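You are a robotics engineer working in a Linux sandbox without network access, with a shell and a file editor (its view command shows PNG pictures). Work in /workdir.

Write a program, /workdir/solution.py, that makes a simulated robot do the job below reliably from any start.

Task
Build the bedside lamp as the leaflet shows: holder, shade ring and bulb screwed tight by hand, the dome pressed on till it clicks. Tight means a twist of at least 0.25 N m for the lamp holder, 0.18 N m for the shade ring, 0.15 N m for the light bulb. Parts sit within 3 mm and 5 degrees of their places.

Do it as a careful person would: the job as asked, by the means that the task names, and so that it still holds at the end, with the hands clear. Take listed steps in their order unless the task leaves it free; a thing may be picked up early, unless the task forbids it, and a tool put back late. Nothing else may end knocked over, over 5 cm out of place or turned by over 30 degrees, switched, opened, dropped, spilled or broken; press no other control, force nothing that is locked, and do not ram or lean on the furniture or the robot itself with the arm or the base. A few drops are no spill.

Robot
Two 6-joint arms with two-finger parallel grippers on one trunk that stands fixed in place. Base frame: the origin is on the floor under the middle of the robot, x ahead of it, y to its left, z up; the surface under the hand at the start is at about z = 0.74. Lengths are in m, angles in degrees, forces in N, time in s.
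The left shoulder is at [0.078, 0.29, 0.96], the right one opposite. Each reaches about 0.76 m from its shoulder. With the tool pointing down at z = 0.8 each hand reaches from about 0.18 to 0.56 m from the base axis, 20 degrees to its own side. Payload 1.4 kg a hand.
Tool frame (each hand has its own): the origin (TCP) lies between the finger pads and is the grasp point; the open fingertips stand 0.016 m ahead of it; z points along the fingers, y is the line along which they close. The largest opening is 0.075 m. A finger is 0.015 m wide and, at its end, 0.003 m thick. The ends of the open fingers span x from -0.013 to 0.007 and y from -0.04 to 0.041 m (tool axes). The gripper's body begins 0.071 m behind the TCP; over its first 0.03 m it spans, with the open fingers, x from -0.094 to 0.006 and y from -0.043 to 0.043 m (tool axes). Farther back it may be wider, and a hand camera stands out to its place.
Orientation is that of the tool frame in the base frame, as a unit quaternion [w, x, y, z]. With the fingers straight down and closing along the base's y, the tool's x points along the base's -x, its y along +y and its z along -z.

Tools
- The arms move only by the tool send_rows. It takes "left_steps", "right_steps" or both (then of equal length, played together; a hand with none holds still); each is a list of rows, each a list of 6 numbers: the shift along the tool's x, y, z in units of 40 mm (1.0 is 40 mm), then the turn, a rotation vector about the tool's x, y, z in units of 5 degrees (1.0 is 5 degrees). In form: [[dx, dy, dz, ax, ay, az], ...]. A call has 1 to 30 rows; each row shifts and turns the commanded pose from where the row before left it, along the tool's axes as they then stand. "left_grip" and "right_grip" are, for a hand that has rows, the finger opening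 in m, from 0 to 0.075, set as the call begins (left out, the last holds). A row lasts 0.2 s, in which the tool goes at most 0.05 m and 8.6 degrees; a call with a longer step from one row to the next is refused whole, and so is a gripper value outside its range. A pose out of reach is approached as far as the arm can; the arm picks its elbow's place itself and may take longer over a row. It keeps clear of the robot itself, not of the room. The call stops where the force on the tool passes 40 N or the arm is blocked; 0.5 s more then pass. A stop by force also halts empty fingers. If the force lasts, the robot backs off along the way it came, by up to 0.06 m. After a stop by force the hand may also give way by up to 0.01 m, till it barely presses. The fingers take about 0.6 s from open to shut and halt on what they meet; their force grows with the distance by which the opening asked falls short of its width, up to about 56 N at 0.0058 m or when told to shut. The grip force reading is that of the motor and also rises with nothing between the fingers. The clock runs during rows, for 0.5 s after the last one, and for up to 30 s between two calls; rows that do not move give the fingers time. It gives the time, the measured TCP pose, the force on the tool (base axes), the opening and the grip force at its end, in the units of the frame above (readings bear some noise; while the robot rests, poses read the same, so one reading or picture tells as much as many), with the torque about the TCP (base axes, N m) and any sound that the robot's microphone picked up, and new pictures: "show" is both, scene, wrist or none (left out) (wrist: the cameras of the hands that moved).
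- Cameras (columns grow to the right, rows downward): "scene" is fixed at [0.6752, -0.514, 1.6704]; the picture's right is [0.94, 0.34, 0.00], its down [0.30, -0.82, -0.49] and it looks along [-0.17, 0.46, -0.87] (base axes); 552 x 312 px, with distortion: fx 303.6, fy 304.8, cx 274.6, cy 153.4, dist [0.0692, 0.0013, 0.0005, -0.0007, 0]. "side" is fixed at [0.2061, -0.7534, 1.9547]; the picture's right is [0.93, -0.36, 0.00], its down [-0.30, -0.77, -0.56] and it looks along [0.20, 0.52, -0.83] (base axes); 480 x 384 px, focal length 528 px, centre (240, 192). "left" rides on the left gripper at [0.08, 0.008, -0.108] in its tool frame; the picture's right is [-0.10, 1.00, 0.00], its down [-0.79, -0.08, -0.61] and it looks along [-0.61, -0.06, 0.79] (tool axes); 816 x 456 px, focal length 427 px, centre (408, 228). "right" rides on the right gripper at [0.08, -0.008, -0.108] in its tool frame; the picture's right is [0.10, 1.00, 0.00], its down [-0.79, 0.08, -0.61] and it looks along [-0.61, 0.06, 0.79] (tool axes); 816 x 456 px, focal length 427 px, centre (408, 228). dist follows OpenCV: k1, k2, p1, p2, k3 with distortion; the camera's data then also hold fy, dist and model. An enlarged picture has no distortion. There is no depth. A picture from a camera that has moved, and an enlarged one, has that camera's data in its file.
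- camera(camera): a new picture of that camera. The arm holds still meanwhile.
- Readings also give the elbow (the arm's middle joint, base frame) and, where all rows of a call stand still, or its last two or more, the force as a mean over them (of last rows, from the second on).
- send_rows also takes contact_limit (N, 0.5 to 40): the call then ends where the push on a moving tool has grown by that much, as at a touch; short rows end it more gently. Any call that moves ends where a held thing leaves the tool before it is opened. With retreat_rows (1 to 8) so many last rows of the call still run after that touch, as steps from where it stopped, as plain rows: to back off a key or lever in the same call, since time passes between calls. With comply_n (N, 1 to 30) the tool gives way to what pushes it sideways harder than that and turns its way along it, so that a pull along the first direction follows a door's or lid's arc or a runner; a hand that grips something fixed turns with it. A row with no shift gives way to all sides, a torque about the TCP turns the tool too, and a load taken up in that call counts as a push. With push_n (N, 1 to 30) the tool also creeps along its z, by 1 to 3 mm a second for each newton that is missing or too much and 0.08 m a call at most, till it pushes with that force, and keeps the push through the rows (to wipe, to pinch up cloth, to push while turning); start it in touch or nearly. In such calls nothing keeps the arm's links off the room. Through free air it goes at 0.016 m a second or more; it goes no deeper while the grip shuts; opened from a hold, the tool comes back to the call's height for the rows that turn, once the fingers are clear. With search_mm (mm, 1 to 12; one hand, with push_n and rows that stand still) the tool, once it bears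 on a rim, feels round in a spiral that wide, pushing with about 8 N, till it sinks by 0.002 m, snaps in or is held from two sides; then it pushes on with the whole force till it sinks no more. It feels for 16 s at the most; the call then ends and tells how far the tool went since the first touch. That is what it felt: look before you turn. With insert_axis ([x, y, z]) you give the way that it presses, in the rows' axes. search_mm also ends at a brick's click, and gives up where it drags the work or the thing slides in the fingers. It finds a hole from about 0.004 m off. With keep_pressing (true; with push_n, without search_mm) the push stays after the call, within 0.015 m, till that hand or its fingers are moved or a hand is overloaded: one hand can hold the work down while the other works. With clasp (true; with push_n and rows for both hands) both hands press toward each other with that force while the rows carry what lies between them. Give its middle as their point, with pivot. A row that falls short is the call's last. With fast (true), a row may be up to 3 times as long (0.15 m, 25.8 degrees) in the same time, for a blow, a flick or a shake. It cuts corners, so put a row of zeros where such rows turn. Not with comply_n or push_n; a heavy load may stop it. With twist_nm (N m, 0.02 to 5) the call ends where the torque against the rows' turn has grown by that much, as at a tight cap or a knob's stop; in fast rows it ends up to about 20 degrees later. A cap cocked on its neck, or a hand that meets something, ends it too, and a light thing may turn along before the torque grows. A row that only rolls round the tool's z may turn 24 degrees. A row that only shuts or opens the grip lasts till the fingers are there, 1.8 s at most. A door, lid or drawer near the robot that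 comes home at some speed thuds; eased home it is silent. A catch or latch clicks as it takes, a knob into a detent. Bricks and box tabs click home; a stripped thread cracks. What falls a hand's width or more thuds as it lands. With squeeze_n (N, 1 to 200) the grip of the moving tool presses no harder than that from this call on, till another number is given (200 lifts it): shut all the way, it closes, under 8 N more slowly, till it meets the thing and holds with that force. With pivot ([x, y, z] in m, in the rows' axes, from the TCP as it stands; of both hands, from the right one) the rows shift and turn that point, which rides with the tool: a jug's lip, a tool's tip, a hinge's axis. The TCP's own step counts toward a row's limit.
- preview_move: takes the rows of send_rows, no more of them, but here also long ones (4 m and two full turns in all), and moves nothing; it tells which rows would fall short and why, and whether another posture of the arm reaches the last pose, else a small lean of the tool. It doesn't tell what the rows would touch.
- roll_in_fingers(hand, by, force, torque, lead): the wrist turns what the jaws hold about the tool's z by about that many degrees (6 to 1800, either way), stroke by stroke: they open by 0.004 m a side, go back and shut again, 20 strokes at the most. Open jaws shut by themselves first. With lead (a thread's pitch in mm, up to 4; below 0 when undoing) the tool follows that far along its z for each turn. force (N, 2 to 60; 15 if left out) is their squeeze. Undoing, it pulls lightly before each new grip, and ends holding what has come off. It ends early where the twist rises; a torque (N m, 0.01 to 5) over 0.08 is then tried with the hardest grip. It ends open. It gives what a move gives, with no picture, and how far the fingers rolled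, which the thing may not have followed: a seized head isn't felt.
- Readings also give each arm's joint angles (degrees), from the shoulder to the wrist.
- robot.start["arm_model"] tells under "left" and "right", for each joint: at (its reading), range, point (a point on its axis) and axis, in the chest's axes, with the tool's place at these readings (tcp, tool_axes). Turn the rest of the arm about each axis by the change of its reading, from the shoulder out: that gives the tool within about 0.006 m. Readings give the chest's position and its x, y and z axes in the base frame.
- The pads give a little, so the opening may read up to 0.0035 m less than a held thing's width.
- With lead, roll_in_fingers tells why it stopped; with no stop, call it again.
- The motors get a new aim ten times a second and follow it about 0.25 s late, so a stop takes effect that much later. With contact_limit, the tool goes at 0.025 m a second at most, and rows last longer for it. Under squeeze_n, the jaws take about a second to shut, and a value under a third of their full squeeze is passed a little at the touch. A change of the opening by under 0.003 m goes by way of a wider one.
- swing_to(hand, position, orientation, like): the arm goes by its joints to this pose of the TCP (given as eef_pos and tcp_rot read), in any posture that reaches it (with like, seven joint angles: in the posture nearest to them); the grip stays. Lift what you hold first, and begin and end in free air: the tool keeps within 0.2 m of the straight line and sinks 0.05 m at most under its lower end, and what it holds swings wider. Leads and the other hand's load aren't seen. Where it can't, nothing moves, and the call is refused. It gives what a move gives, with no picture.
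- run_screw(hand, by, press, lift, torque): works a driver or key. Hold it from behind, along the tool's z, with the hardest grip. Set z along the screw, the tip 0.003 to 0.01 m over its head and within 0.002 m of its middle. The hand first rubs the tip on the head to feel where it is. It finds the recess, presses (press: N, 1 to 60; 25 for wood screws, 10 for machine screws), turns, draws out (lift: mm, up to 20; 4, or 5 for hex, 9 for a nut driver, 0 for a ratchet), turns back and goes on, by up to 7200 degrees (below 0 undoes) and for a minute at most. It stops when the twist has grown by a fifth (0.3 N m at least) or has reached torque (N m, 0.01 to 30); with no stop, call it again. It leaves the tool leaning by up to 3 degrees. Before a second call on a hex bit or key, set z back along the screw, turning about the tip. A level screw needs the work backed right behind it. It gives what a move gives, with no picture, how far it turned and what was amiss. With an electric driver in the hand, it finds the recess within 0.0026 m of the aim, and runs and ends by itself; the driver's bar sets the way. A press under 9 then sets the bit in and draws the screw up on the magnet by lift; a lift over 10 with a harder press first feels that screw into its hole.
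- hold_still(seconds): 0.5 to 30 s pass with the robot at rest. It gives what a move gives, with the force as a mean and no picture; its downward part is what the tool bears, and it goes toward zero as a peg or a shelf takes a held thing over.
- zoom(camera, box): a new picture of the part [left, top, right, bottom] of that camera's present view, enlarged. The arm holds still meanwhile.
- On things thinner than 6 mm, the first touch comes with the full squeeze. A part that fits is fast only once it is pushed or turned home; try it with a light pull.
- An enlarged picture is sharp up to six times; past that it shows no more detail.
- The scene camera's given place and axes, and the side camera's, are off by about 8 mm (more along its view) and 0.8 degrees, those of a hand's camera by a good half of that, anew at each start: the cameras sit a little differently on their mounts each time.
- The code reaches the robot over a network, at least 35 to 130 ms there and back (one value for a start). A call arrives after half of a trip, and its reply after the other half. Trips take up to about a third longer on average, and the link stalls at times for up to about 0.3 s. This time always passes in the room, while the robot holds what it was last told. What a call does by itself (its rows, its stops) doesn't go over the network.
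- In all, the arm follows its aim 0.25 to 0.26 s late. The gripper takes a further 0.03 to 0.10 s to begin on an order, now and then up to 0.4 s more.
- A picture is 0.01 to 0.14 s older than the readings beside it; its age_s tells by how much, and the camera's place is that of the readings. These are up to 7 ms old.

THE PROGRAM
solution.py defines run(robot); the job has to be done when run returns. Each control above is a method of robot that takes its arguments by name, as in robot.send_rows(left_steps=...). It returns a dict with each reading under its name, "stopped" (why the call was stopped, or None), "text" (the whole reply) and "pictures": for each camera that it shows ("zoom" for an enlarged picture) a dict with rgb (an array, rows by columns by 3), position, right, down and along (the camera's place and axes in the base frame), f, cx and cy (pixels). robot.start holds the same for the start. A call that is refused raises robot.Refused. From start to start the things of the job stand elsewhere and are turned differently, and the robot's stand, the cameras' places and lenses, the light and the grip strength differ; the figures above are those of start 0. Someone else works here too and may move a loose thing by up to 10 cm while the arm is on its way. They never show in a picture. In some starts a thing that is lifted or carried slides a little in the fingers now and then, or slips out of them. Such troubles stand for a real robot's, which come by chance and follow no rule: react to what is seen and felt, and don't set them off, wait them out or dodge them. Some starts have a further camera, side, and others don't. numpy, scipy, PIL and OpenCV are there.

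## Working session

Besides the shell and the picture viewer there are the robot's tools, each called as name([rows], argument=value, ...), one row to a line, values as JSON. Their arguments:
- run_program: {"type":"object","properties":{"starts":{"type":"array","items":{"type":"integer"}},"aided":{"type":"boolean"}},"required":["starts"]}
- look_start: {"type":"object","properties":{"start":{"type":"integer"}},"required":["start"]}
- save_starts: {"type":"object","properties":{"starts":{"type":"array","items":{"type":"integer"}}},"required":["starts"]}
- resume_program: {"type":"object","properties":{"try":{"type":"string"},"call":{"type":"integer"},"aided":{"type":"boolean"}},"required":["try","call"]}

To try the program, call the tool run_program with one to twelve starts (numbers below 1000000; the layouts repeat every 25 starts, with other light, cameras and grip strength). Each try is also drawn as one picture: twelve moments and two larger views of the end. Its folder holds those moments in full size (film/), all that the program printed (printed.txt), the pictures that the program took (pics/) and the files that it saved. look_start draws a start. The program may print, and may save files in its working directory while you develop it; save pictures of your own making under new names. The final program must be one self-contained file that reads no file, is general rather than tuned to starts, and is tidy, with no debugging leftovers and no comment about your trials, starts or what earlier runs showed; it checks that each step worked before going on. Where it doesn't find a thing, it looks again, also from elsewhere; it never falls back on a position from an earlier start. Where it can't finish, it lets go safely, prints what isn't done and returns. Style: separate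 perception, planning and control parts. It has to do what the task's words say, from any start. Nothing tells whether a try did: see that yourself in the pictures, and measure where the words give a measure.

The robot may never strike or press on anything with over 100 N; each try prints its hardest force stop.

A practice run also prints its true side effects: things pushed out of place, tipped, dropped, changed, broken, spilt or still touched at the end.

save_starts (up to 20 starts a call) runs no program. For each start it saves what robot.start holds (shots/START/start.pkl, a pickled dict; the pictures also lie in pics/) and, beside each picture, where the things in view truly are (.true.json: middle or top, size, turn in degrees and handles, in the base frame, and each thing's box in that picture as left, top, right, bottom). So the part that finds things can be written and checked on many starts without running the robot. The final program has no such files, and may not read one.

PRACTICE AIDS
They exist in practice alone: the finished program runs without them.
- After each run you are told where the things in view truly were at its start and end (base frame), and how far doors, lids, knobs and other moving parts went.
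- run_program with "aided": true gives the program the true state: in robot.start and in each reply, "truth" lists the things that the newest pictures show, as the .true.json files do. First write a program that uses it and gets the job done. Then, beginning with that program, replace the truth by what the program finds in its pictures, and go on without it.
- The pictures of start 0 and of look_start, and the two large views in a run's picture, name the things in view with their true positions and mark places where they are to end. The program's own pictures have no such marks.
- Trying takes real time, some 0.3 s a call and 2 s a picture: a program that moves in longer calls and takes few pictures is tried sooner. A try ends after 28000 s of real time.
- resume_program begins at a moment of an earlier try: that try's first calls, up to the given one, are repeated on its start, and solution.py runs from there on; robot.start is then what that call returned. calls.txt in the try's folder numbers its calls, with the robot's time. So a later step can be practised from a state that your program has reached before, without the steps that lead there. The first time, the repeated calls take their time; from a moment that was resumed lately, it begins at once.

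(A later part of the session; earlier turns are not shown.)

View /workdir/view/a.png

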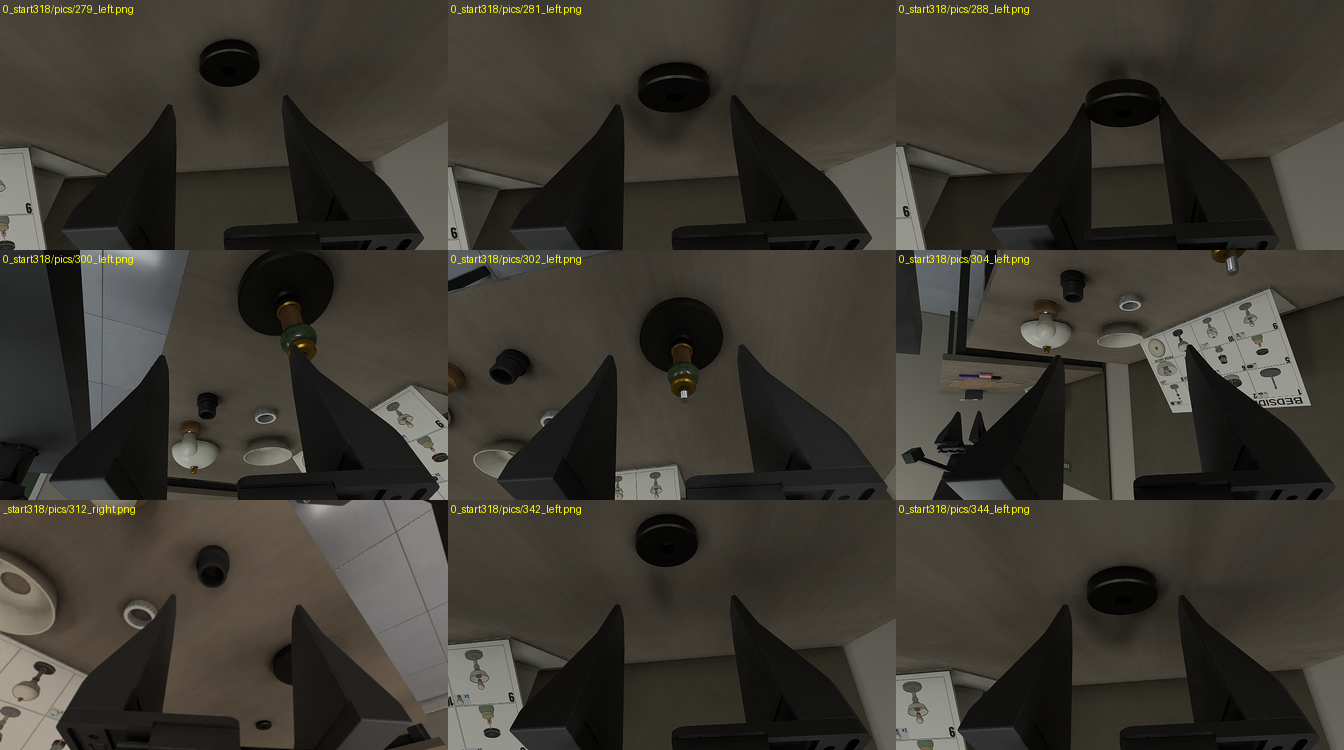

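```bash
cd /workdir; cat dev/exp_drop.py; cat dev/harness.py; for d in runs/049_*; do echo "== $d"; grep -E "^(TROUBLE|SLID|DROPP|STOCK)" $d/log.txt | cut -c1-220 | head -14; done
```

```text
START=int(os.getcwd().split('start')[-1]) if '/runs/' in os.getcwd() else 0
RNG=np.random.default_rng(START)
EARLY=START%2==0
DROP={n:1 for n in (('cover','collar','sleeve','bead','spacer') if EARLY else ('holder','shade','ring','bulb','dome'))}
if EARLY: DROP['collar']=2
MAXT=14
JOB=[None]
real_play=Hand.play
def play(self,aims,**o):
    names=[];f=sys._getframe(1)
    while f: names.append(f.f_code.co_name);f=f.f_back
    if self.held is not None and DROP.get(self.held.name) and names[:4]==['follow','travel','goto','lead_in'] and len(aims)>8:
        DROP[self.held.name]-=1;k=int(min(RNG.integers(6,17),len(aims)-5));name=self.held.name
        real_play(self,aims[:k]);log('DROPPING',name,k,len(aims),self.load.position*1000,'lamp',JOB[0].lamp[0].position*1000)
        real_play(self,aims[k:k+1],grip=min(self.opening+0.014,OPEN));self.grip(0,20)
        log('DROPPED',TT(JOB[0],name));self.aim,self.lead,self.command=self.joints,np.zeros(6),self.rig.chain.pose(self.joints);self.unsure=True
        return 'simulated'
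    return real_play(self,aims,**o)
Hand.play=play
_perform=Job.perform
def perform(self,step):
    JOB[0]=self
    if EARLY and step.number==7: raise SystemExit('early part done')
    _perform(self,step)
Job.perform=perform
real_run=run
def run(robot):
    robot=Counting(robot)
    try: real_run(robot)
    except SystemExit as e: print(e)
    finally: log('real',time.time()-T0,'cpu',time.process_time(),robot.spent)
# dev only
import pickle, time, sys
sys.path.insert(0,'/workdir/dev')
np.set_printoptions(linewidth=200,suppress=True,precision=1)
NAMES={'lamp foot':'foot','foot cover':'cover','brass collar':'collar','wooden sleeve':'sleeve','green bead':'bead','dark spacer':'spacer','lamp holder':'holder','lamp shade':'shade','shade ring':'ring','light bulb':'bulb','opal dome':'dome','bulb stand':'stand'}
def true_things(truth):
    return [Thing(NAMES[t['name']],t['centre'][:2]+[t['foot_top_z'][0]]) for t in truth if t['name'] in NAMES]
def show(view,things,name=None,gamma=0.6,others=()):
    im=(255*(view.rgb/255)**gamma).astype(np.uint8)
    for t in things:
        P,N=view.outline(t,[o for o in list(things)+list(others) if o is not t],spacing=4)
        for u in view.project(P).round().astype(int): im[u[1],u[0]]=(255,0,0)
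    if name: cv2.imwrite(name,im[...,::-1])
    return im
def short(h):
    r=h.reply;side=h.side
    return f"t {r['clock']} F {r[side+'_wrist_force']} M {r[side+'_wrist_torque']} gap {r[side+'_finger_gap']} "+(str(r['stopped'])[:80] if r['stopped'] else '')+' | '.join(l for l in r['text'].split('\n') if not l.startswith(('left_','right_','chest','clock','left joints','right joints','truth','stopped')))[:200]
T0=time.time()
import os
LOGF=open('log.txt','w') if '/runs/' in os.getcwd() else sys.stdout
def log(*a): print(*[round(x,2) if isinstance(x,float) else x for x in a],flush=True,file=LOGF)
SN=[0]
def snap(view,things,tag):
    SN[0]+=1;cv2.imwrite(f'v{SN[0]:03d}_{tag}.jpg',show(view,things)[...,::-1],[cv2.IMWRITE_JPEG_QUALITY,92])
    if KEEP:
        import copy;v=copy.copy(view);v.image=None;dump((v,things),f'v{SN[0]:03d}_{tag}.pkl')
KEEP=True
def true_offset(job,step):
    T=true_things(job.robot.last.get('truth',[]));F=[t for t in T if t.name=='foot'] or [t for t in true_things(job.robot.known.values()) if t.name=='foot']
    A=[t for t in T if t.name==step.name]
    if not F or not A: return None
    m=F[0].at(step.mouth);return min((a.at(step.tip)-m for a in A),key=length)*1000
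def tru(r,*names):
    return '; '.join(f"{NAMES.get(t['name'])} {np.array(t['centre'][:2]+[t['foot_top_z'][0]])*1000} tilt {t['tilt']} yaw {t['yaw']}" for t in r.get('truth',[]) if NAMES.get(t['name']) in names)
class Counting:
    def __init__(s,robot,n=0): s.r=robot;s.n=n;s.start=robot.start;s.Refused=robot.Refused;s.last=robot.start;s.known={t['name']:t for t in robot.start.get('truth',[])};s.spent={};s.q={}
    def __getattr__(s,k):
        f=getattr(s.r,k)
        def g(*a,**kw):
            s.n+=1;t=time.time();r=f(*a,**kw);s.spent[k]=s.spent.get(k,0)+np.array([1,time.time()-t])
            odd=' | '.join(l for l in r['text'].split('\n') if l and not l.startswith(('left_','right_','chest','clock','left joints','right joints','truth','stops so far','picture','left camera','right camera')))
            if r['stopped']: odd+=str(r['stopped'])
            if odd and k=='send_rows': log('  TEXT',r['clock'],odd[:500])
            if k=='send_rows':
                for sd in SIDES:
                    q=np.array(r[sd+'_joint angles'])
                    if sd+'_steps' not in kw and sd in s.q and np.abs(q-s.q[sd]).max()>1.5: log('  CREEP',sd,q-s.q[sd])
                    s.q[sd]=q
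            if r.get('truth'): s.last=r;s.known.update({t['name']:t for t in r['truth']})
            return r
        return g
def dump(obj,name):
    import types
    m=sys.modules.setdefault(Thing.__module__,types.ModuleType('m'));m.__dict__.update({k:v for k,v in globals().items() if isinstance(v,type)})
    class P(pickle.Pickler):
        def persistent_id(s,o): return 'robot' if isinstance(o,Counting) else ('S'+[k for k in SHAPES if SHAPES[k] is o][0]) if isinstance(o,Shape) and o in SHAPES.values() else None
    P(open(name,'wb')).dump(obj)
def undump(name,robot):
    class U(pickle.Unpickler):
        def persistent_load(s,p): return robot if p=='robot' else SHAPES[p[1:]]
        def find_class(s,m,n): return globals()[n] if n in globals() and not m.startswith(('numpy','scipy')) else super().find_class(m,n)
    return U(open(name,'rb')).load()
def T(job,*names):
    job.robot.camera(camera='scene');return tru(job.robot.last,*names)
def first_look_dev(job):
    tiles=[job.robot.zoom(camera='scene',box=[x,y,x+212,y+120])['pictures']['zoom'] for y in (0,96,192) for x in (0,170,340)]
    pickle.dump((tiles,job.robot.start.get('truth')),open('tiles.pkl','wb'))
    return true_things(job.robot.start['truth'])
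KD=[]
def kd(hand):
    KD.append(np.concatenate([hand.joints,hand.aim,hand.force,hand.torque,[hand.side=='left']]));np.save('kd.npy',KD)
VERBOSE=False
def TT(job,*names):
    return T(job,*names) if job.robot.start.get('truth') else ''
def stock_errors(job):
    Ts=true_things(job.robot.known.values()) if 0 else true_things(job.robot.start.get('truth') or [])
    if not Ts: return ' '.join('%s%s'%(t.name,t.position*1000) for t in job.things())
    return ' '.join('%s%s'%(t.name,min((t.position-u.position for u in Ts if u.name==t.name),key=length,default=t.position)*1000) for t in job.things())
NT=[0]
def on_trouble(job,step,trouble):
    import traceback
    NT[0]+=1;log('TROUBLE',step.name,trouble,'t',job.hands[0].reply['clock'],job.hands[1].reply['clock'],[f.name+':'+str(f.lineno) for f in traceback.extract_tb(trouble.__traceback__)]);dump(job,f'job{NT[0]}.pkl')
    if NT[0]>=MAXT: raise SystemExit('too many troubles')
MAXT=7
== runs/049_start200
STOCK missing [] spacer[-0.7 -0.3  0. ] bulb[-0.9 -0.6  0. ] stand[-0.8 -0.7  0. ] sleeve[-2.5 -1.   0. ] ring[-1.  -0.5  0. ] collar[-3.8 -1.6  0. ] cover[-1. -1.  0.] holder[-1.1 -0.6  0. ] shade[-2.2  0.2  0. ] bead[-
DROPPING cover 6 19 [388.3  54.5 836.1] lamp [438.6 -41.9 740. ]
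DROPPED cover [381.  63. 736.] tilt 9 yaw 79.0
TROUBLE cover the left arm was stopped on its way t 200.7 83.0 ['build:2229', 'perform:2354', 'perform:2179', 'lead_in:2037', 'goto:1804']
STOCK missing ['cover'] spacer[-0.3 -0.3  0. ] bulb[-0.4 -0.8  0. ] stand[-0.4 -0.7  0. ] sleeve[-1.8 -0.6  0. ] ring[-0.3 -0.5  0. ] collar[-2.7 -0.8  0. ] holder[-0.8 -0.7  0. ] shade[-0.6  0.3  0. ] bead[-2.4 -0.5  0.
TROUBLE cover no cover is found that a hand can take t 299.7 309.3 ['build:2229', 'perform:2354', 'perform:2178', 'pick:1871']
STOCK missing ['cover'] spacer[-0.3 -0.3  0. ] bulb[-0.4 -0.8  0. ] stand[-0.4 -0.7  0. ] sleeve[-1.8 -0.6  0. ] ring[-0.3 -0.5  0. ] collar[-2.7 -0.8  0. ] holder[-0.8 -0.7  0. ] shade[-0.6  0.3  0. ] bead[-2.4 -0.5  0.
TROUBLE cover no cover is found that a hand can take t 422.2 431.8 ['build:2229', 'perform:2354', 'perform:2178', 'pick:1871']
STOCK missing ['cover'] spacer[-0.3 -0.3  0. ] bulb[-0.4 -0.8  0. ] stand[-0.4 -0.7  0. ] sleeve[-1.8 -0.6  0. ] ring[-0.3 -0.5  0. ] collar[-2.7 -0.8  0. ] holder[-0.8 -0.7  0. ] shade[-0.6  0.3  0. ] bead[-2.4 -0.5  0.
TROUBLE cover no cover is found that a hand can take t 551.3 560.9 ['build:2229', 'perform:2354', 'perform:2178', 'pick:1871']
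STOCK missing ['cover'] spacer[-0.3 -0.3  0. ] bulb[-0.4 -0.8  0. ] stand[-0.4 -0.7  0. ] sleeve[-1.8 -0.6  0. ] ring[-0.3 -0.5  0. ] collar[-2.7 -0.8  0. ] holder[-0.8 -0.7  0. ] shade[-0.6  0.3  0. ] bead[-2.4 -0.5  0.
TROUBLE cover no cover is found that a hand can take t 674.4 684.1 ['build:2229', 'perform:2354', 'perform:2178', 'pick:1871']
== runs/049_start201
STOCK missing [] cover[0.2 0.3 0. ] stand[0.2 0.8 0. ] spacer[-0.8  0.3  0. ] sleeve[-0.   0.7  0. ] ring[0.3 0.8 0. ] shade[-0.4  1.1  0. ] dome[0.1 2.  0. ] holder[0.3 1.1 0. ] collar[-0.7  1.2  0. ] bead[-1.   2.1  0.
TROUBLE cover the foot is not where it was t 77.2 146.3 ['build:2229', 'perform:2354', 'perform:2177', 'bring_near:1932', 'drag:1960', 'reach_for:1833', 'refit:1764']
STOCK missing [] cover[0.2 0.3 0. ] stand[0.2 0.8 0. ] spacer[-0.8  0.3  0. ] sleeve[-0.   0.7  0. ] ring[0.3 0.8 0. ] shade[-0.4  1.1  0. ] dome[0.1 2.  0. ] holder[0.3 1.1 0. ] collar[-0.7  1.2  0. ] bead[-1.   2.1  0.
DROPPING holder 9 26 [387.2 -92.  859.3] lamp [445.9  52.6 740. ]
DROPPED holder [308. -79. 726.] tilt 100 yaw 72.0
TROUBLE holder the left arm was stopped on its way t 822.4 796.1 ['build:2229', 'perform:2354', 'perform:2179', 'lead_in:2037', 'goto:1804']
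STOCK missing [] stand[0.8 0.7 0. ] ring[1.1 0.6 0. ] shade[0.6 1.1 0. ] dome[1.  2.1 0. ] bulb[ 1.3 -5.3  0. ] holder[-22.   41.3  25.1] foot[-145.5  127.7    0. ] cover[115.5  32.7   2. ] collar[-42.5   3.7  36. ] slee
TROUBLE holder the fingers missed the holder t 990.3 934.8 ['build:2229', 'perform:2354', 'perform:2178', 'pick:1869', 'move_aside:1878', 'lift:1884', 'take:1856']
STOCK missing [] stand[0.9 0.8 0. ] ring[1.  0.8 0. ] shade[0.5 1.2 0. ] dome[1.  2.3 0. ] bulb[ 2.  -5.5  0. ] holder[-22.1  42.4  25.1] foot[-147.9  128.2    0. ] cover[113.1  33.2   2. ] collar[-44.9   4.2  36. ] slee
TROUBLE holder the fingers missed the holder t 1110.7 1066.8 ['build:2229', 'perform:2354', 'perform:2178', 'pick:1869', 'move_aside:1878', 'lift:1884', 'take:1856']
STOCK missing [] stand[0.9 0.8 0. ] ring[1.  0.9 0. ] shade[0.5 1.3 0. ] dome[1.1 2.3 0. ] bulb[ 2.3 -5.3  0. ] holder[-22.4  42.9  25.1] foot[-146.1  128.1    0. ] cover[114.9  33.1   2. ] collar[-43.1   4.1  36. ] slee
TROUBLE holder the fingers missed the holder t 1228.8 1191.1 ['build:2229', 'perform:2354', 'perform:2178', 'pick:1869', 'move_aside:1878', 'lift:1884', 'take:1856']
STOCK missing [] stand[0.9 0.8 0. ] ring[1.  0.9 0. ] shade[0.4 1.3 0. ] dome[1.1 2.3 0. ] bulb[ 2.4 -5.   0. ] holder[-23.1  44.6  25.1] foot[-146.8  126.7    0. ] cover[114.2  31.7   2. ] collar[-43.8   2.7  36. ] slee
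TROUBLE holder the fingers missed the holder t 1343.4 1302.8 ['build:2229', 'perform:2354', 'perform:2178', 'pick:1869', 'move_aside:1878', 'lift:1884', 'take:1856']
== runs/049_start202
STOCK missing [] cover[-0.9 -1.1  0. ] bulb[ 1.  -0.6  0. ] stand[ 0.1 -1.1  0. ] spacer[-0.6 -1.2  0. ] holder[-0.3 -0.6  0. ] sleeve[-1.8 -1.3  0. ] bead[-1.3 -1.2  0. ] collar[-2.  -1.2  0. ] collar[-2.4 -1.9  0. ] ri
DROPPING cover 8 19 [376.4 117.9 901.8] lamp [399.1 -15.4 740. ]
DROPPED cover [352.  97. 740.] tilt 0 yaw 108.0
TROUBLE cover the right arm was stopped on its way t 51.6 187.4 ['build:2229', 'perform:2354', 'perform:2179', 'lead_in:2037', 'goto:1804']
STOCK missing [] bulb[ 0.8 -0.6  0. ] stand[ 0.  -1.2  0. ] spacer[-0.5 -1.2  0. ] holder[-0.2 -0.7  0. ] sleeve[-1.4 -1.2  0. ] bead[-1.1 -1.1  0. ] collar[-1. -1.  0.] collar[-2.1 -1.4  0. ] ring[-0.8 -1.3  0. ] shade[
DROPPING collar 9 27 [442.8 294.8 848.3] lamp [399.  -14.9 740. ]
DROPPED collar [528. 227. 740.] tilt 0 yaw 22.0; collar [434. 295. 740.] tilt 0 yaw 145.0
TROUBLE collar the left arm was stopped on its way t 455.2 424.1 ['build:2229', 'perform:2354', 'perform:2179', 'lead_in:2037', 'goto:1804']
STOCK missing [] bulb[ 0.7 -0.3  0. ] stand[ 0.  -0.9  0. ] spacer[-0.5 -1.   0. ] holder[-0.2 -0.5  0. ] sleeve[-1.  -0.8  0. ] bead[-0.8 -0.9  0. ] collar[-0.5 -0.2  0. ] ring[-0.8 -1.1  0. ] shade[-1.1  0.1  0. ] dome
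DROPPING collar 10 22 [465.6 144.1 924. ] lamp [398.7 -15.8 740. ]
DROPPED collar [528. 227. 740.] tilt 0 yaw 22.0; collar [455. 150. 740.] tilt 0 yaw 123.0
TROUBLE collar the left arm was stopped on its way t 612.3 567.1 ['build:2229', 'perform:2354', 'perform:2179', 'lead_in:2037', 'goto:1804']
STOCK missing [] bulb[ 0.7 -0.3  0. ] stand[ 0.  -0.8  0. ] spacer[-0.5 -1.   0. ] holder[-0.2 -0.5  0. ] sleeve[-0.8 -0.7  0. ] bead[-0.7 -0.8  0. ] collar[-0.5 -0.1  0. ] ring[-0.7 -1.   0. ] shade[-1.   0.1  0. ] dome
DROPPING sleeve 10 19 [462.8  61.4 933.3] lamp [399.8 -16.2 740. ]
== runs/049_start203
STOCK missing [] dome[0.2 1.  0. ] cover[ 0.4 -0.4  0. ] stand[0.4 0.5 0. ] ring[ 0.1 -0.   0. ] spacer[-0.2 -0.6  0. ] holder[ 0.9 -0.4  0. ] bulb[1.1 0.  0. ] collar[-0.2 -1.1  0. ] bead[ 0.7 -0.3  0. ] sleeve[ 1.  -0.
TROUBLE cover the left arm was stopped on its way t 178.2 147.3 ['build:2229', 'perform:2354', 'perform:2179', 'lead_in:2037', 'goto:1804']
STOCK missing ['cover'] dome[-1.   0.3  0. ] stand[-0.   0.1  0. ] ring[-0.4 -0.9  0. ] spacer[ 0.6 -1.9  0. ] holder[ 0.6 -1.2  0. ] bulb[0.7 0.  0. ] collar[ 1.  -2.2  0. ] bead[ 1.4 -1.2  0. ] sleeve[ 2.  -1.3  0. ] c
TROUBLE cover no cover is found that a hand can take t 361.3 332.1 ['build:2229', 'perform:2354', 'perform:2178', 'pick:1871']
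STOCK missing ['cover'] dome[-0.6 -0.2  0. ] stand[-0.  -0.2  0. ] ring[-0.  -1.2  0. ] spacer[ 0.8 -1.7  0. ] holder[ 0.9 -1.5  0. ] bulb[ 0.6 -0.1  0. ] collar[ 1.2 -1.7  0. ] bead[ 1.6 -0.9  0. ] sleeve[ 2.  -0.9  0. 
TROUBLE cover no cover is found that a hand can take t 465.0 475.4 ['build:2229', 'perform:2354', 'perform:2178', 'pick:1871']
STOCK missing ['cover'] dome[-0.6 -0.2  0. ] stand[-0.  -0.2  0. ] ring[-0.  -1.2  0. ] spacer[ 0.8 -1.7  0. ] holder[ 0.9 -1.5  0. ] bulb[ 0.6 -0.1  0. ] collar[ 1.2 -1.7  0. ] bead[ 1.6 -0.9  0. ] sleeve[ 2.  -0.9  0. 
TROUBLE cover no cover is found that a hand can take t 599.4 609.8 ['build:2229', 'perform:2354', 'perform:2178', 'pick:1871']
STOCK missing ['cover'] dome[-0.6 -0.2  0. ] stand[-0.  -0.2  0. ] ring[-0.  -1.2  0. ] spacer[ 0.8 -1.7  0. ] holder[ 0.9 -1.5  0. ] bulb[ 0.6 -0.1  0. ] collar[ 1.2 -1.7  0. ] bead[ 1.6 -0.9  0. ] sleeve[ 2.  -0.9  0. 
TROUBLE cover no cover is found that a hand can take t 729.1 739.5 ['build:2229', 'perform:2354', 'perform:2178', 'pick:1871']
== runs/049_start204
STOCK missing [] ring[-2.  -3.5  0. ] holder[-1.4 -2.8  0. ] bulb[-2.2 -2.4  0. ] dome[-3.5 -3.1  0. ] stand[-2.4 -2.7  0. ] collar[-1.5 -2.6  0. ] cover[ 0.4 -2.7  0. ] sleeve[ 0.7 -4.1  0. ] collar[-0.3 -5.9  0. ] spac
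DROPPING cover 13 18 [544.9  37.9 906.8] lamp [557.4  35.6 740. ]
DROPPED cover [465.  77. 735.] tilt 176 yaw -148.0
TROUBLE cover the left arm was stopped on its way t 218.6 184.8 ['build:2229', 'perform:2354', 'perform:2179', 'lead_in:2037', 'goto:1804']
STOCK missing ['cover'] ring[-2.  -3.5  0. ] holder[-1.4 -2.7  0. ] bulb[-2.3 -2.4  0. ] dome[-3.6 -3.1  0. ] stand[-2.5 -2.7  0. ] collar[-1.3 -1.5  0. ] sleeve[ 0.2 -2.7  0. ] collar[-0.  -3.8  0. ] spacer[-3.2 -1.5  0
TROUBLE cover no cover is found that a hand can take t 384.4 345.3 ['build:2229', 'perform:2354', 'perform:2178', 'pick:1871']
STOCK missing ['cover'] ring[-1.9 -3.4  0. ] holder[-1.4 -2.6  0. ] bulb[-2.2 -2.3  0. ] dome[-3.5 -3.   0. ] stand[-2.4 -2.6  0. ] collar[-0.9 -2.   0. ] sleeve[ 0.1 -2.9  0. ] collar[-0.3 -4.   0. ] spacer[-1.7 -3.   0
TROUBLE cover no cover is found that a hand can take t 484.6 493.8 ['build:2229', 'perform:2354', 'perform:2178', 'pick:1871']
STOCK missing ['cover'] ring[-1.9 -3.4  0. ] holder[-1.4 -2.6  0. ] bulb[-2.2 -2.3  0. ] dome[-3.5 -3.   0. ] stand[-2.4 -2.6  0. ] collar[-0.9 -2.   0. ] sleeve[ 0.1 -2.9  0. ] collar[-0.3 -4.   0. ] spacer[-1.7 -3.   0
TROUBLE cover no cover is found that a hand can take t 608.2 617.6 ['build:2229', 'perform:2354', 'perform:2178', 'pick:1871']
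STOCK missing ['cover'] ring[-1.9 -3.4  0. ] holder[-1.4 -2.6  0. ] bulb[-2.2 -2.3  0. ] dome[-3.5 -3.   0. ] stand[-2.4 -2.6  0. ] collar[-0.9 -2.   0. ] sleeve[ 0.1 -2.9  0. ] collar[-0.3 -4.   0. ] spacer[-1.7 -3.   0
TROUBLE cover no cover is found that a hand can take t 731.2 740.3 ['build:2229', 'perform:2354', 'perform:2178', 'pick:1871']
== runs/049_start205
STOCK missing [] dome[-4.   1.9  0. ] cover[-1.9 -1.   0. ] spacer[-1.8 -1.6  0. ] holder[-2.  -0.2  0. ] bead[-4.2 -0.5  0. ] sleeve[-3.1 -2.5  0. ] ring[-2.9  0.4  0. ] collar[-3.2 -1.2  0. ] collar[-3.6 -2.4  0. ] sha
SLID bead
TROUBLE collar the left arm was stopped on its way t 522.4 497.4 ['build:2229', 'perform:2354', 'perform:2179', 'lead_in:2037', 'goto:1804']
STOCK missing [] dome[-1.8  0.3  0. ] spacer[-0.7 -0.3  0. ] holder[-0.9 -0.3  0. ] ring[-1.3 -0.   0. ] shade[-1.5 -0.1  0. ] bulb[-0.6 -0.6  0. ] stand[-1.3 -0.6  0. ] collar[-14.3 -36.9   0. ] foot[-18.   15.3   0. ] 
DROPPING holder 11 25 [ 439.9 -150.3  914.2] lamp [440.8 -48.8 740. ]
DROPPED holder [ 379. -222.  740.] tilt 180 yaw -45.0
TROUBLE holder the right arm was stopped on its way t 775.0 801.0 ['build:2229', 'perform:2354', 'perform:2179', 'lead_in:2037', 'goto:1804']
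STOCK missing ['holder'] dome[-1.9  0.3  0. ] ring[-1.4  0.   0. ] shade[-1.6 -0.1  0. ] bulb[-0.7 -0.6  0. ] stand[-1.3 -0.6  0. ] foot[-18.1  16.1   0. ] cover[ -19.1 -177.9    2. ] collar[-155.1  -77.9   36. ] sleeve[
TROUBLE holder no holder is found that a hand can take t 899.4 908.1 ['build:2229', 'perform:2354', 'perform:2178', 'pick:1871']
STOCK missing ['holder'] dome[-1.9  0.3  0. ] ring[-1.4  0.   0. ] shade[-1.6 -0.1  0. ] bulb[-0.7 -0.6  0. ] stand[-1.3 -0.6  0. ] foot[-18.9  15.6   0. ] cover[ -19.9 -178.4    2. ] collar[-155.9  -78.4   36. ] sleeve[
TROUBLE holder no holder is found that a hand can take t 1030.3 1039.0 ['build:2229', 'perform:2354', 'perform:2178', 'pick:1871']
STOCK missing ['holder'] dome[-1.9  0.3  0. ] ring[-1.4  0.   0. ] shade[-1.6 -0.1  0. ] bulb[-0.7 -0.6  0. ] stand[-1.3 -0.6  0. ] foot[-17.7  16.7   0. ] cover[ -18.7 -177.3    2. ] collar[-154.7  -77.3   36. ] sleeve[
TROUBLE holder no holder is found that a hand can take t 1168.9 1177.4 ['build:2229', 'perform:2354', 'perform:2178', 'pick:1871']
STOCK missing ['holder'] dome[-1.9  0.3  0. ] ring[-1.4  0.   0. ] shade[-1.6 -0.1  0. ] bulb[-0.7 -0.6  0. ] stand[-1.3 -0.6  0. ] foot[-18.7  16.4   0. ] cover[ -19.7 -177.6    2. ] collar[-155.7  -77.6   36. ] sleeve[
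== runs/049_start206
STOCK missing [] spacer[-3.4 -2.5  0. ] collar[-1.5 -1.7  0. ] sleeve[-2.  -3.6  0. ] stand[-1.8 -0.8  0. ] holder[-1.5 -1.7  0. ] dome[-2.5 -1.7  0. ] shade[-3.  -2.1  0. ] ring[-2.2 -1.7  0. ] cover[-0.5 -3.2  0. ] bul
TROUBLE cover the foot is not where it was t 117.6 84.0 ['build:2229', 'perform:2354', 'perform:2177', 'bring_near:1932', 'drag:1960', 'reach_for:1833', 'refit:1764']
STOCK missing [] spacer[-2.5 -2.1  0. ] collar[-1.4 -1.7  0. ] sleeve[-1.5 -2.7  0. ] stand[-1.4 -0.9  0. ] holder[-1.2 -1.6  0. ] dome[-1.8 -1.6  0. ] shade[-2.4 -1.8  0. ] ring[-1.8 -1.6  0. ] cover[-0.5 -3.2  0. ] bul
SLID cover
TROUBLE cover the left arm was stopped on its way t 306.5 209.0 ['build:2229', 'perform:2354', 'perform:2178', 'pick:1868', 'put_down:1916', 'goto:1804']
STOCK missing [] spacer[-1.8 -1.9  0. ] collar[-1.1 -1.5  0. ] sleeve[-0.9 -2.3  0. ] stand[-1.3 -0.7  0. ] holder[-1.  -1.6  0. ] dome[-1.8 -1.6  0. ] shade[-2.1 -1.9  0. ] ring[-1.5 -1.6  0. ] bulb[-0.6 -4.   0. ] bead
DROPPING cover 11 18 [403.8 116.  924.3] lamp [381.7 151.1 740. ]
DROPPED cover [433.  85. 735.] tilt 175 yaw 130.0
TROUBLE cover the left arm was stopped on its way t 461.3 414.7 ['build:2229', 'perform:2354', 'perform:2179', 'lead_in:2037', 'goto:1804']
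STOCK missing ['cover'] spacer[-1.5 -2.1  0. ] collar[-0.9 -1.5  0. ] sleeve[-0.4 -2.2  0. ] stand[-1.2 -0.6  0. ] holder[-0.9 -1.7  0. ] dome[-1.8 -1.7  0. ] shade[-1.9 -2.   0. ] ring[-1.4 -1.6  0. ] bulb[-0.6 -4.   0.
TROUBLE cover no cover is found that a hand can take t 632.9 605.4 ['build:2229', 'perform:2354', 'perform:2178', 'pick:1871']
STOCK missing ['cover'] spacer[-1.6 -2.   0. ] collar[-1.  -1.5  0. ] sleeve[-0.5 -2.   0. ] stand[-1.3 -0.5  0. ] holder[-0.9 -1.6  0. ] dome[-1.8 -1.6  0. ] shade[-1.9 -1.9  0. ] ring[-1.4 -1.5  0. ] bulb[-0.6 -4.   0.
TROUBLE cover no cover is found that a hand can take t 728.0 739.1 ['build:2229', 'perform:2354', 'perform:2178', 'pick:1871']
== runs/049_start207
STOCK missing [] dome[0.8 0.8 0. ] cover[-0.2  0.5  0. ] holder[0.2 1.1 0. ] spacer[0.7 0.6 0. ] stand[0.2 0.7 0. ] collar[-0.3  0.1  0. ] bulb[0.2 0.3 0. ] ring[0.2 1.2 0. ] sleeve[0.  0.4 0. ] collar[-0.8 -0.7  0. ] be
TROUBLE cover the foot is not where it was t 115.7 80.4 ['build:2229', 'perform:2354', 'perform:2177', 'bring_near:1932', 'drag:1960', 'reach_for:1833', 'refit:1764']
STOCK missing [] dome[1.1 0.8 0. ] cover[-0.2  0.6  0. ] holder[0.4 1.2 0. ] spacer[0.7 0.7 0. ] stand[0.4 0.7 0. ] collar[-0.2  0.3  0. ] bulb[0.3 0.3 0. ] ring[0.5 1.3 0. ] sleeve[-0.1  0.5  0. ] collar[-0.9 -0.3  0. ]
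TROUBLE spacer the spacer is not in the fingers t 633.5 656.6 ['build:2229', 'perform:2354', 'perform:2178', 'pick:1864', 'lift:1892', 'check_grip:1770']
STOCK missing [] dome[1.  0.7 0. ] holder[0.5 1.  0. ] stand[0.4 0.6 0. ] bulb[0.3 0.1 0. ] ring[0.6 1.  0. ] shade[1.3 1.  0. ] spacer[-1.1  0.6  0. ] foot[-155.7   38.     0. ] cover[ 5.3 -6.   2. ] collar[-109.7  -86.
DROPPING holder 7 25 [406.6 -95.2 851.7] lamp [434.3  40.7 740. ]
DROPPED holder [ 971. -582.   -9.] tilt 139 yaw 133.0
TROUBLE holder the left arm was stopped on its way t 871.2 844.4 ['build:2229', 'perform:2354', 'perform:2179', 'lead_in:2037', 'goto:1804']
STOCK missing ['holder'] dome[1.  0.7 0. ] stand[0.4 0.6 0. ] bulb[0.3 0.1 0. ] ring[0.6 0.9 0. ] shade[1.1 0.9 0. ] foot[-155.1   37.9    0. ] cover[ 5.9 -6.1  2. ] collar[-109.1  -86.1   36. ] sleeve[ 106.9 -206.1   47
TROUBLE holder no holder is found that a hand can take t 973.1 982.5 ['build:2229', 'perform:2354', 'perform:2178', 'pick:1871']
STOCK missing ['holder'] dome[1.  0.7 0. ] stand[0.4 0.6 0. ] bulb[0.3 0.1 0. ] ring[0.6 0.9 0. ] shade[1.1 0.9 0. ] foot[-155.7   37.     0. ] cover[ 5.3 -7.   2. ] collar[-109.7  -87.    36. ] sleeve[ 106.3 -207.    47
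TROUBLE holder no holder is found that a hand can take t 1103.8 1113.3 ['build:2229', 'perform:2354', 'perform:2178', 'pick:1871']
STOCK missing ['holder'] dome[1.  0.7 0. ] stand[0.4 0.6 0. ] bulb[0.3 0.1 0. ] ring[0.6 0.9 0. ] shade[1.1 0.9 0. ] foot[-155.3   37.9    0. ] cover[ 5.7 -6.1  2. ] collar[-109.3  -86.1   36. ] sleeve[ 106.7 -206.1   47
TROUBLE holder no holder is found that a hand can take t 1234.4 1243.8 ['build:2229', 'perform:2354', 'perform:2178', 'pick:1871']
== runs/049_start208
STOCK missing [] sleeve[-1.6 -0.2  0. ] ring[-0.5 -1.3  0. ] holder[-1.  -0.5  0. ] collar[-0.7 -1.3  0. ] stand[ 0. -1.  0.] spacer[-2.7 -0.9  0. ] bulb[ 0.2 -1.2  0. ] dome[ 1.2 -1.6  0. ] cover[-1.9 -1.1  0. ] shade[-
DROPPING cover 12 17 [422.8 -15.  896.6] lamp [421.7 -35.8 740. ]
DROPPED cover [429.  69. 736.] tilt 177 yaw 131.0
TROUBLE cover the left arm was stopped on its way t 212.4 179.0 ['build:2229', 'perform:2354', 'perform:2179', 'lead_in:2037', 'goto:1804']
STOCK missing ['cover'] sleeve[-1.1 -0.3  0. ] ring[-0.2 -1.4  0. ] holder[-0.6 -0.6  0. ] collar[-0.3 -1.3  0. ] stand[ 0.2 -1.   0. ] spacer[-2.  -0.9  0. ] bulb[ 0.3 -1.2  0. ] dome[ 1.2 -1.7  0. ] shade[-0.6 -0.3  0.
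TROUBLE cover no cover is found that a hand can take t 325.6 328.3 ['build:2229', 'perform:2354', 'perform:2178', 'pick:1871']
STOCK missing ['cover'] sleeve[-1.1 -0.3  0. ] ring[-0.2 -1.4  0. ] holder[-0.6 -0.6  0. ] collar[-0.3 -1.3  0. ] stand[ 0.2 -1.   0. ] spacer[-2.  -0.9  0. ] bulb[ 0.3 -1.2  0. ] dome[ 1.2 -1.7  0. ] shade[-0.6 -0.3  0.
TROUBLE cover no cover is found that a hand can take t 440.3 443.0 ['build:2229', 'perform:2354', 'perform:2178', 'pick:1871']
STOCK missing ['cover'] sleeve[-1.1 -0.3  0. ] ring[-0.2 -1.4  0. ] holder[-0.6 -0.6  0. ] collar[-0.3 -1.3  0. ] stand[ 0.2 -1.   0. ] spacer[-2.  -0.9  0. ] bulb[ 0.3 -1.2  0. ] dome[ 1.2 -1.7  0. ] shade[-0.6 -0.3  0.
TROUBLE cover no cover is found that a hand can take t 568.5 571.2 ['build:2229', 'perform:2354', 'perform:2178', 'pick:1871']
STOCK missing ['cover'] sleeve[-1.1 -0.3  0. ] ring[-0.2 -1.4  0. ] holder[-0.6 -0.6  0. ] collar[-0.3 -1.3  0. ] stand[ 0.2 -1.   0. ] spacer[-2.  -0.9  0. ] bulb[ 0.3 -1.2  0. ] dome[ 1.2 -1.7  0. ] shade[-0.6 -0.3  0.
TROUBLE cover no cover is found that a hand can take t 690.1 692.9 ['build:2229', 'perform:2354', 'perform:2178', 'pick:1871']
== runs/049_start211
STOCK missing [] dome[0.1 1.1 0. ] cover[-1.6  1.6  0. ] ring[-0.2  1.8  0. ] holder[0.3 1.1 0. ] sleeve[-1.5  0.9  0. ] collar[-1.5  1.4  0. ] shade[-1.6  2.4  0. ] spacer[-0.5  1.4  0. ] bead[-1.2  1.1  0. ] collar[-1.
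TROUBLE collar the collar is not seen in the fingers t 244.5 197.7 ['build:2229', 'perform:2354', 'perform:2178', 'pick:1864', 'lift:1892', 'check_grip:1775']
STOCK missing [] dome[-0.   1.1  0. ] ring[-0.2  1.7  0. ] holder[0.4 1.  0. ] sleeve[-1.   1.1  0. ] collar[-1.  2.  0.] shade[-1.6  2.3  0. ] spacer[-0.3  1.4  0. ] bead[-1.  1.  0.] stand[-1.4  4.1  0. ] bulb[2.9 1.5 
TROUBLE collar the fingers missed the collar t 386.3 355.1 ['build:2229', 'perform:2354', 'perform:2178', 'pick:1864', 'lift:1884', 'take:1856']
STOCK missing [] dome[-0.1  1.   0. ] ring[-0.1  1.6  0. ] holder[0.4 0.9 0. ] sleeve[-1.  1.  0.] collar[-1.   1.9  0. ] shade[-1.6  2.3  0. ] spacer[-0.2  1.3  0. ] bead[-0.9  1.   0. ] stand[-1.4  4.1  0. ] bulb[2.9 1
DROPPING holder 7 24 [ 509.9 -192.3  829. ] lamp [458.9 -66.3 740. ]
DROPPED holder [ 514. -259.  726.] tilt 100 yaw -105.0
TROUBLE holder the right arm was stopped on its way t 872.7 921.4 ['build:2229', 'perform:2354', 'perform:2179', 'lead_in:2037', 'goto:1804']
STOCK missing [] dome[0.7 1.1 0. ] ring[0.3 1.6 0. ] shade[-0.7  2.1  0. ] stand[-1.4  4.1  0. ] bulb[0.7 0.6 0. ] holder[  24.9 -159.5   25.1] foot[-246.9  -55.8    0. ] cover[-276.9 -287.8    2. ] collar[  -9.9 -365.8 
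TROUBLE holder no holder is found that a hand can take t 1026.7 1036.1 ['build:2229', 'perform:2354', 'perform:2178', 'pick:1871']
STOCK missing [] dome[0.7 1.1 0. ] ring[0.3 1.6 0. ] shade[-0.7  2.1  0. ] stand[-1.4  4.1  0. ] bulb[0.7 0.6 0. ] holder[  24.9 -159.5   25.1] foot[-246.6  -56.5    0. ] cover[-276.6 -288.5    2. ] collar[  -9.6 -366.5 
TROUBLE holder no holder is found that a hand can take t 1127.5 1130.2 ['build:2229', 'perform:2354', 'perform:2178', 'pick:1871']
STOCK missing [] dome[0.7 1.1 0. ] ring[0.3 1.6 0. ] shade[-0.7  2.1  0. ] stand[-1.4  4.1  0. ] bulb[0.7 0.6 0. ] holder[  24.9 -159.5   25.1] foot[-246.9  -56.1    0. ] cover[-276.9 -288.1    2. ] collar[  -9.9 -366.1 
TROUBLE holder no holder is found that a hand can take t 1213.2 1216.0 ['build:2229', 'perform:2354', 'perform:2178', 'pick:1871']
```

```bash
cd /workdir; grep -h "  TEXT" runs/04[0-9]_*/log.txt runs/03[0-9]_*/log.txt | sed -E 's/[0-9.]+/N/g' | cut -c1-200 | sort | uniq -c | sort -rn | head -20; echo; for f in $(grep -l -i -E "left the|slipped|no longer" runs/*/log.txt); do echo "== $f"; grep -n -i -B1 -A2 -E "TEXT.*(left the|slipped|no longer)" $f | cut -c1-230; done | head -150
```

```text
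     91   TEXT N stops so far: N
     46   TEXT N heard: snap
      9   TEXT N stopped in row N (left hand): the held thing left the tool; the commanded pose is now the measured onestopped in row N (left hand): the held thing left the tool; the commanded pose is now the
      9   TEXT N heard: thud
      8   TEXT N the right forearm leant on something, up to N N
      5   TEXT N left hand out of reach, approached as far as the arm can: row N (row N: joint N at its end (N is at the shoulder); short by N m and N degrees)
      4   TEXT N stops so far: N | stopped in row N (right hand): the arm was blocked; the commanded pose is now the measured one
      4   TEXT N stopped in row N (left hand): the force on the tool passed its limit at N N (the readings are from after the stop); the commanded pose is now the measured onestopped in row N (left hand): the
      3   TEXT N stopped in row N (right hand): the held thing left the tool; the commanded pose is now the measured onestopped in row N (right hand): the held thing left the tool; the commanded pose is now t
      3   TEXT N heard: snap | stopped in row N (right hand): the arm was blocked; the commanded pose is now the measured onestopped in row N (right hand): the arm was blocked; the commanded pose is now the m
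      2   TEXT N right hand out of reach, approached as far as the arm can: row N (row N: the arm would meet the robot's body; short by N m and N degrees)
      1   TEXT N stopped in row N (right hand): the held thing left the tool; the commanded pose is now the measured one
      1   TEXT N stopped in row N (right hand): the arm was blocked; the commanded pose is now the measured onestopped in row N (right hand): the arm was blocked; the commanded pose is now the measured one
      1   TEXT N stopped in row N (left hand): the arm was blocked; the commanded pose is now the measured onestopped in row N (left hand): the arm was blocked; the commanded pose is now the measured one
      1   TEXT N stopped in row N (left hand): the arm was blocked (hand on something outside); the commanded pose is now the measured onestopped in row N (left hand): the arm was blocked (hand on something o
      1   TEXT N left hand out of reach, approached as far as the arm can: row N (row N: the arm can't take that pose from this posture; short by N m and N degrees)
      1   TEXT N heard: thud, thud
      1   TEXT N heard: thud | stopped in row N (right hand): the held thing left the tool; the commanded pose is now the measured onestopped in row N (right hand): the held thing left the tool; the commanded
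      1   TEXT N heard: thud | stopped in row N (left hand): the held thing left the tool; the commanded pose is now the measured onestopped in row N (left hand): the held thing left the tool; the commanded p

== runs/037_start20/log.txt
40-  regrip foot [ 321. -145.  740.] tilt 0 yaw 150.0; holder [ 321. -145.  877.] tilt 0 yaw 154.0
41:  TEXT 208.7 stopped in row 1 (right hand): the held thing left the tool; the commanded pose is now the measured one
42- str 400 z 876.7 -4 -3 -1 -2 0 -4 -1 2 -5 -1 2 [ 2.3 -4.1 -0.2] [ 0.1 -0.1  0.2 -0.1 -1.1  1.4] t 223.6
43-  near [-0.   0.5  0.1] 0.82 331
== runs/041_start13/log.txt
157-  at [-0.7 -0.4  0.2] t 536.6 F [0.7, -0.5, 1.3] M [0.06, 0.08, 0.07] gap 0.0625 
158:  TEXT 543.1 stopped in row 10 (left hand): the held thing left the tool; the commanded pose is now the measured onestopped in row 10 (left hand): the held thing left the tool; the commanded pose is now the measured one
159-  up [ 0.7 -0.9 35.1] strain [0. 0. 0. 0. 0. 0.] t 543.1 F [-0.1, 0.0, 0.3] M [-0.03, -0.01, 0.01] gap 0.0192 stopped in row 10 (left hand): the held thing left the tool; the commanded pose 
160-TROUBLE bead the bead is not in the fingers t 543.1 495.0 ['build:2108', 'perform:2057', 'pick:1763', 'lift:1786', 'check_grip:1670']
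== runs/041_start9/log.txt
53-  inhand [-0.1  0.1 -0. ] [ 0. -0. -0.] sup 0.97 164 gap 29.1
54:  TEXT 269.2 heard: thud | stopped in row 14 (right hand): the held thing left the tool; the commanded pose is now the measured onestopped in row 14 (right hand): the held thing left the tool; the commanded pose is now the meas
55-TROUBLE collar the right arm was stopped on its way t 244.8 269.2 ['build:2108', 'perform:2058', 'lead_in:1930', 'goto:1704']
56-  CREEP right [ 0.6  0.3  0.  -0.2  0.  -0.1  0. ]
== runs/042_start11/log.txt
163-  inhand [1.4 0.1 1.3] [ 0.5 -4.1 -0.3] sup 0.87 125 gap 38.0
164:  TEXT 518.3 stopped in row 10 (left hand): the held thing left the tool; the commanded pose is now the measured onestopped in row 10 (left hand): the held thing left the tool; the commanded pose is now the measured one
165-TROUBLE bead the left arm was stopped on its way t 518.3 456.6 ['build:2152', 'perform:2102', 'lead_in:1970', 'goto:1742']
166-RECOUNT left [-1.1  0.1  5.2 -3.5 -1.7  0.2]
== runs/042_start21/log.txt
29-  at [ 0.3 -0.9  1.4] t 186.9 F [-2.9, 2.7, 2.7] M [-0.06, -0.01, -0.07] gap 0.0482 
30:  TEXT 192.2 stopped in row 10 (left hand): the held thing left the tool; the commanded pose is now the measured onestopped in row 10 (left hand): the held thing left the tool; the commanded pose is now the measured one
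31-  up [-1.8  0.9 32.3] strain [0. 0. 0. 0. 0. 0.] t 192.2 F [-0.9, -0.5, 0.3] M [-0.01, 0.0, 0.01] gap 0.0 stopped in row 10 (left hand): the held thing left the tool; the commanded pose 
32-TROUBLE cover the cover is not in the fingers t 192.2 166.2 ['build:2152', 'perform:2101', 'pick:1802', 'lift:1826', 'check_grip:1708']
== runs/042_start4/log.txt
171-  CREEP right [0.1 0.  0.  0.2 0.  0.  0. ]
172:  TEXT 582.1 heard: thud | stopped in row 4 (left hand): the held thing left the tool; the commanded pose is now the measured onestopped in row 4 (left hand): the held thing left the tool; the commanded pose is now the measure
173-TROUBLE bead the left arm was stopped on its way t 582.1 568.0 ['build:2152', 'perform:2102', 'lead_in:1970', 'goto:1742']
174-  lamp [-0.1  0.7 -0.3] 0.89 265
== runs/042_start9/log.txt
132-  at [-0.9 -1.1  1.1] t 465.3 F [-3.3, 0.0, 8.4] M [-0.21, 0.13, -0.02] gap 0.0517 
133:  TEXT 473.5 stopped in row 6 (right hand): the held thing left the tool; the commanded pose is now the measured onestopped in row 6 (right hand): the held thing left the tool; the commanded pose is now the measured one
134-  up [ 0.7  0.5 36.4] strain [0. 0. 0. 0. 0. 0.] t 473.5 F [0.3, -0.6, -0.7] M [0.01, -0.02, 0.0] gap 0.0144 stopped in row 6 (right hand): the held thing left the tool; the commanded pose 
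135-TROUBLE collar the collar is not in the fingers t 449.8 473.5 ['build:2152', 'perform:2101', 'pick:1802', 'lift:1826', 'check_grip:1708']
== runs/043_start17/log.txt
360-  TEXT 1237.3 stopped in row 2 (left hand): the arm was blocked; the commanded pose is now the measured onestopped in row 2 (left hand): the arm was blocked; the commanded pose is now the measured one
361:  TEXT 1238.1 stopped in row 1 (left hand): the held thing left the tool; the commanded pose is now the measured onestopped in row 1 (left hand): the held thing left the tool; the commanded pose is now the measured one
362-  refit holder [-0.3  0.6  2.5] 0.3 255
363-TROUBLE holder the holder is not where it was t 1244.1 1166.9 ['build:2188', 'perform:2156', 'screw:2101', 'close_in:1804', 'refit:1728']
== runs/043_start40/log.txt
155-  inhand [ 0.1  0.  -0.2] [ 0.9 -0.1 -0.5] sup 0.85 102 gap 38.8
156:  TEXT 491.9 stopped in row 10 (left hand): the held thing left the tool; the commanded pose is now the measured onestopped in row 10 (left hand): the held thing left the tool; the commanded pose is now the measured one
157-TROUBLE bead the left arm was stopped on its way t 491.9 474.2 ['build:2188', 'perform:2138', 'lead_in:2000', 'goto:1768']
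158-RECOUNT left [ 1.2  2.1  0.3 -2.4 -1.7  0.6]
== runs/047_start117/log.txt
20-  at [ 0.6 -0.7  0.9] t 151.8 F [-0.5, -3.5, 1.8] M [-0.04, 0.01, 0.01] gap 0.0479 
21:  TEXT 157.7 stopped in row 10 (right hand): the held thing left the tool; the commanded pose is now the measured onestopped in row 10 (right hand): the held thing left the tool; the commanded pose is now the measured one
22-  up [ 0.2  1.5 37.3] strain [0. 0. 0. 0. 0. 0.] t 157.7 F [-0.4, -0.1, 0.0] M [0.0, -0.01, 0.0] gap 0.0002 stopped in row 10 (right hand): the held thing left the tool; the commanded pose
23-TROUBLE cover the cover is not in the fingers t 136.9 157.7 ['build:2229', 'perform:2178', 'pick:1864', 'lift:1892', 'check_grip:1770']
== runs/048_start111/log.txt
55-  inhand [-0.5 -0.1  0.1] [-0.1  0.1  0.1] sup 0.92 155 gap 28.7
56:  TEXT 238.2 stopped in row 14 (left hand): the held thing left the tool; the commanded pose is now the measured onestopped in row 14 (left hand): the held thing left the tool; the commanded pose is now the measured one
57-TROUBLE collar the left arm was stopped on its way t 238.2 183.1 ['build:2229', 'perform:2179', 'lead_in:2037', 'goto:1804']
58-RECOUNT left [-2.1 -1.9  2.5 -1.6 -0.5 -1. ]
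== runs/049_start203/log.txt
21-  inhand [ 0.4 -0.1  0.1] [ 0.1 -0.1 -0. ] sup 0.94 262 gap 24.7
22:  TEXT 178.2 stopped in row 12 (left hand): the held thing left the tool; the commanded pose is now the measured onestopped in row 12 (left hand): the held thing left the tool; the commanded pose is now the measured one
23-TROUBLE cover the left arm was stopped on its way t 178.2 147.3 ['build:2229', 'perform:2354', 'perform:2179', 'lead_in:2037', 'goto:1804']
24-RECOUNT left [-1.7  1.   0.9 -1.2 -3.7 -0.4]
== runs/049_start205/log.txt
139-  inhand [-0.1 -0.1  0.1] [-0. -0.  0.] sup 0.94 155 gap 29.1
140:  TEXT 522.4 stopped in row 11 (left hand): the held thing left the tool; the commanded pose is now the measured onestopped in row 11 (left hand): the held thing left the tool; the commanded pose is now the measured one
141-TROUBLE collar the left arm was stopped on its way t 522.4 497.4 ['build:2229', 'perform:2354', 'perform:2179', 'lead_in:2037', 'goto:1804']
142-RECOUNT left [ 0.6  0.3  1.6 -2.1  1.2  1.1]
== runs/049_start206/log.txt
56-SLID cover
57:  TEXT 306.5 stopped in row 5 (left hand): the held thing left the tool; the commanded pose is now the measured onestopped in row 5 (left hand): the held thing left the tool; the commanded pose is now the measured one
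58-TROUBLE cover the left arm was stopped on its way t 306.5 209.0 ['build:2229', 'perform:2354', 'perform:2178', 'pick:1868', 'put_down:1916', 'goto:1804']
59-RECOUNT left [-3.4 -0.5  4.  -2.2 -4.5 -1.6]
== runs/049_start207/log.txt
187-  at [ 0.3 -0.9  0.8] t 650.4 F [-1.7, -3.1, 2.0] M [0.04, -0.03, 0.03] gap 0.0656 
188:  TEXT 656.6 stopped in row 10 (right hand): the held thing left the tool; the commanded pose is now the measured onestopped in row 10 (right hand): the held thing left the tool; the commanded pose is now the measured one
189-  up [-1.4 -0.7 37.5] strain [0. 0. 0. 0. 0. 0.] t 656.6 F [-0.5, 0.2, 0.1] M [-0.02, -0.05, -0.01] gap 0.019 stopped in row 10 (right hand): the held thing left the tool; the commanded pose
190-TROUBLE spacer the spacer is not in the fingers t 633.5 656.6 ['build:2229', 'perform:2354', 'perform:2178', 'pick:1864', 'lift:1892', 'check_grip:1770']
```

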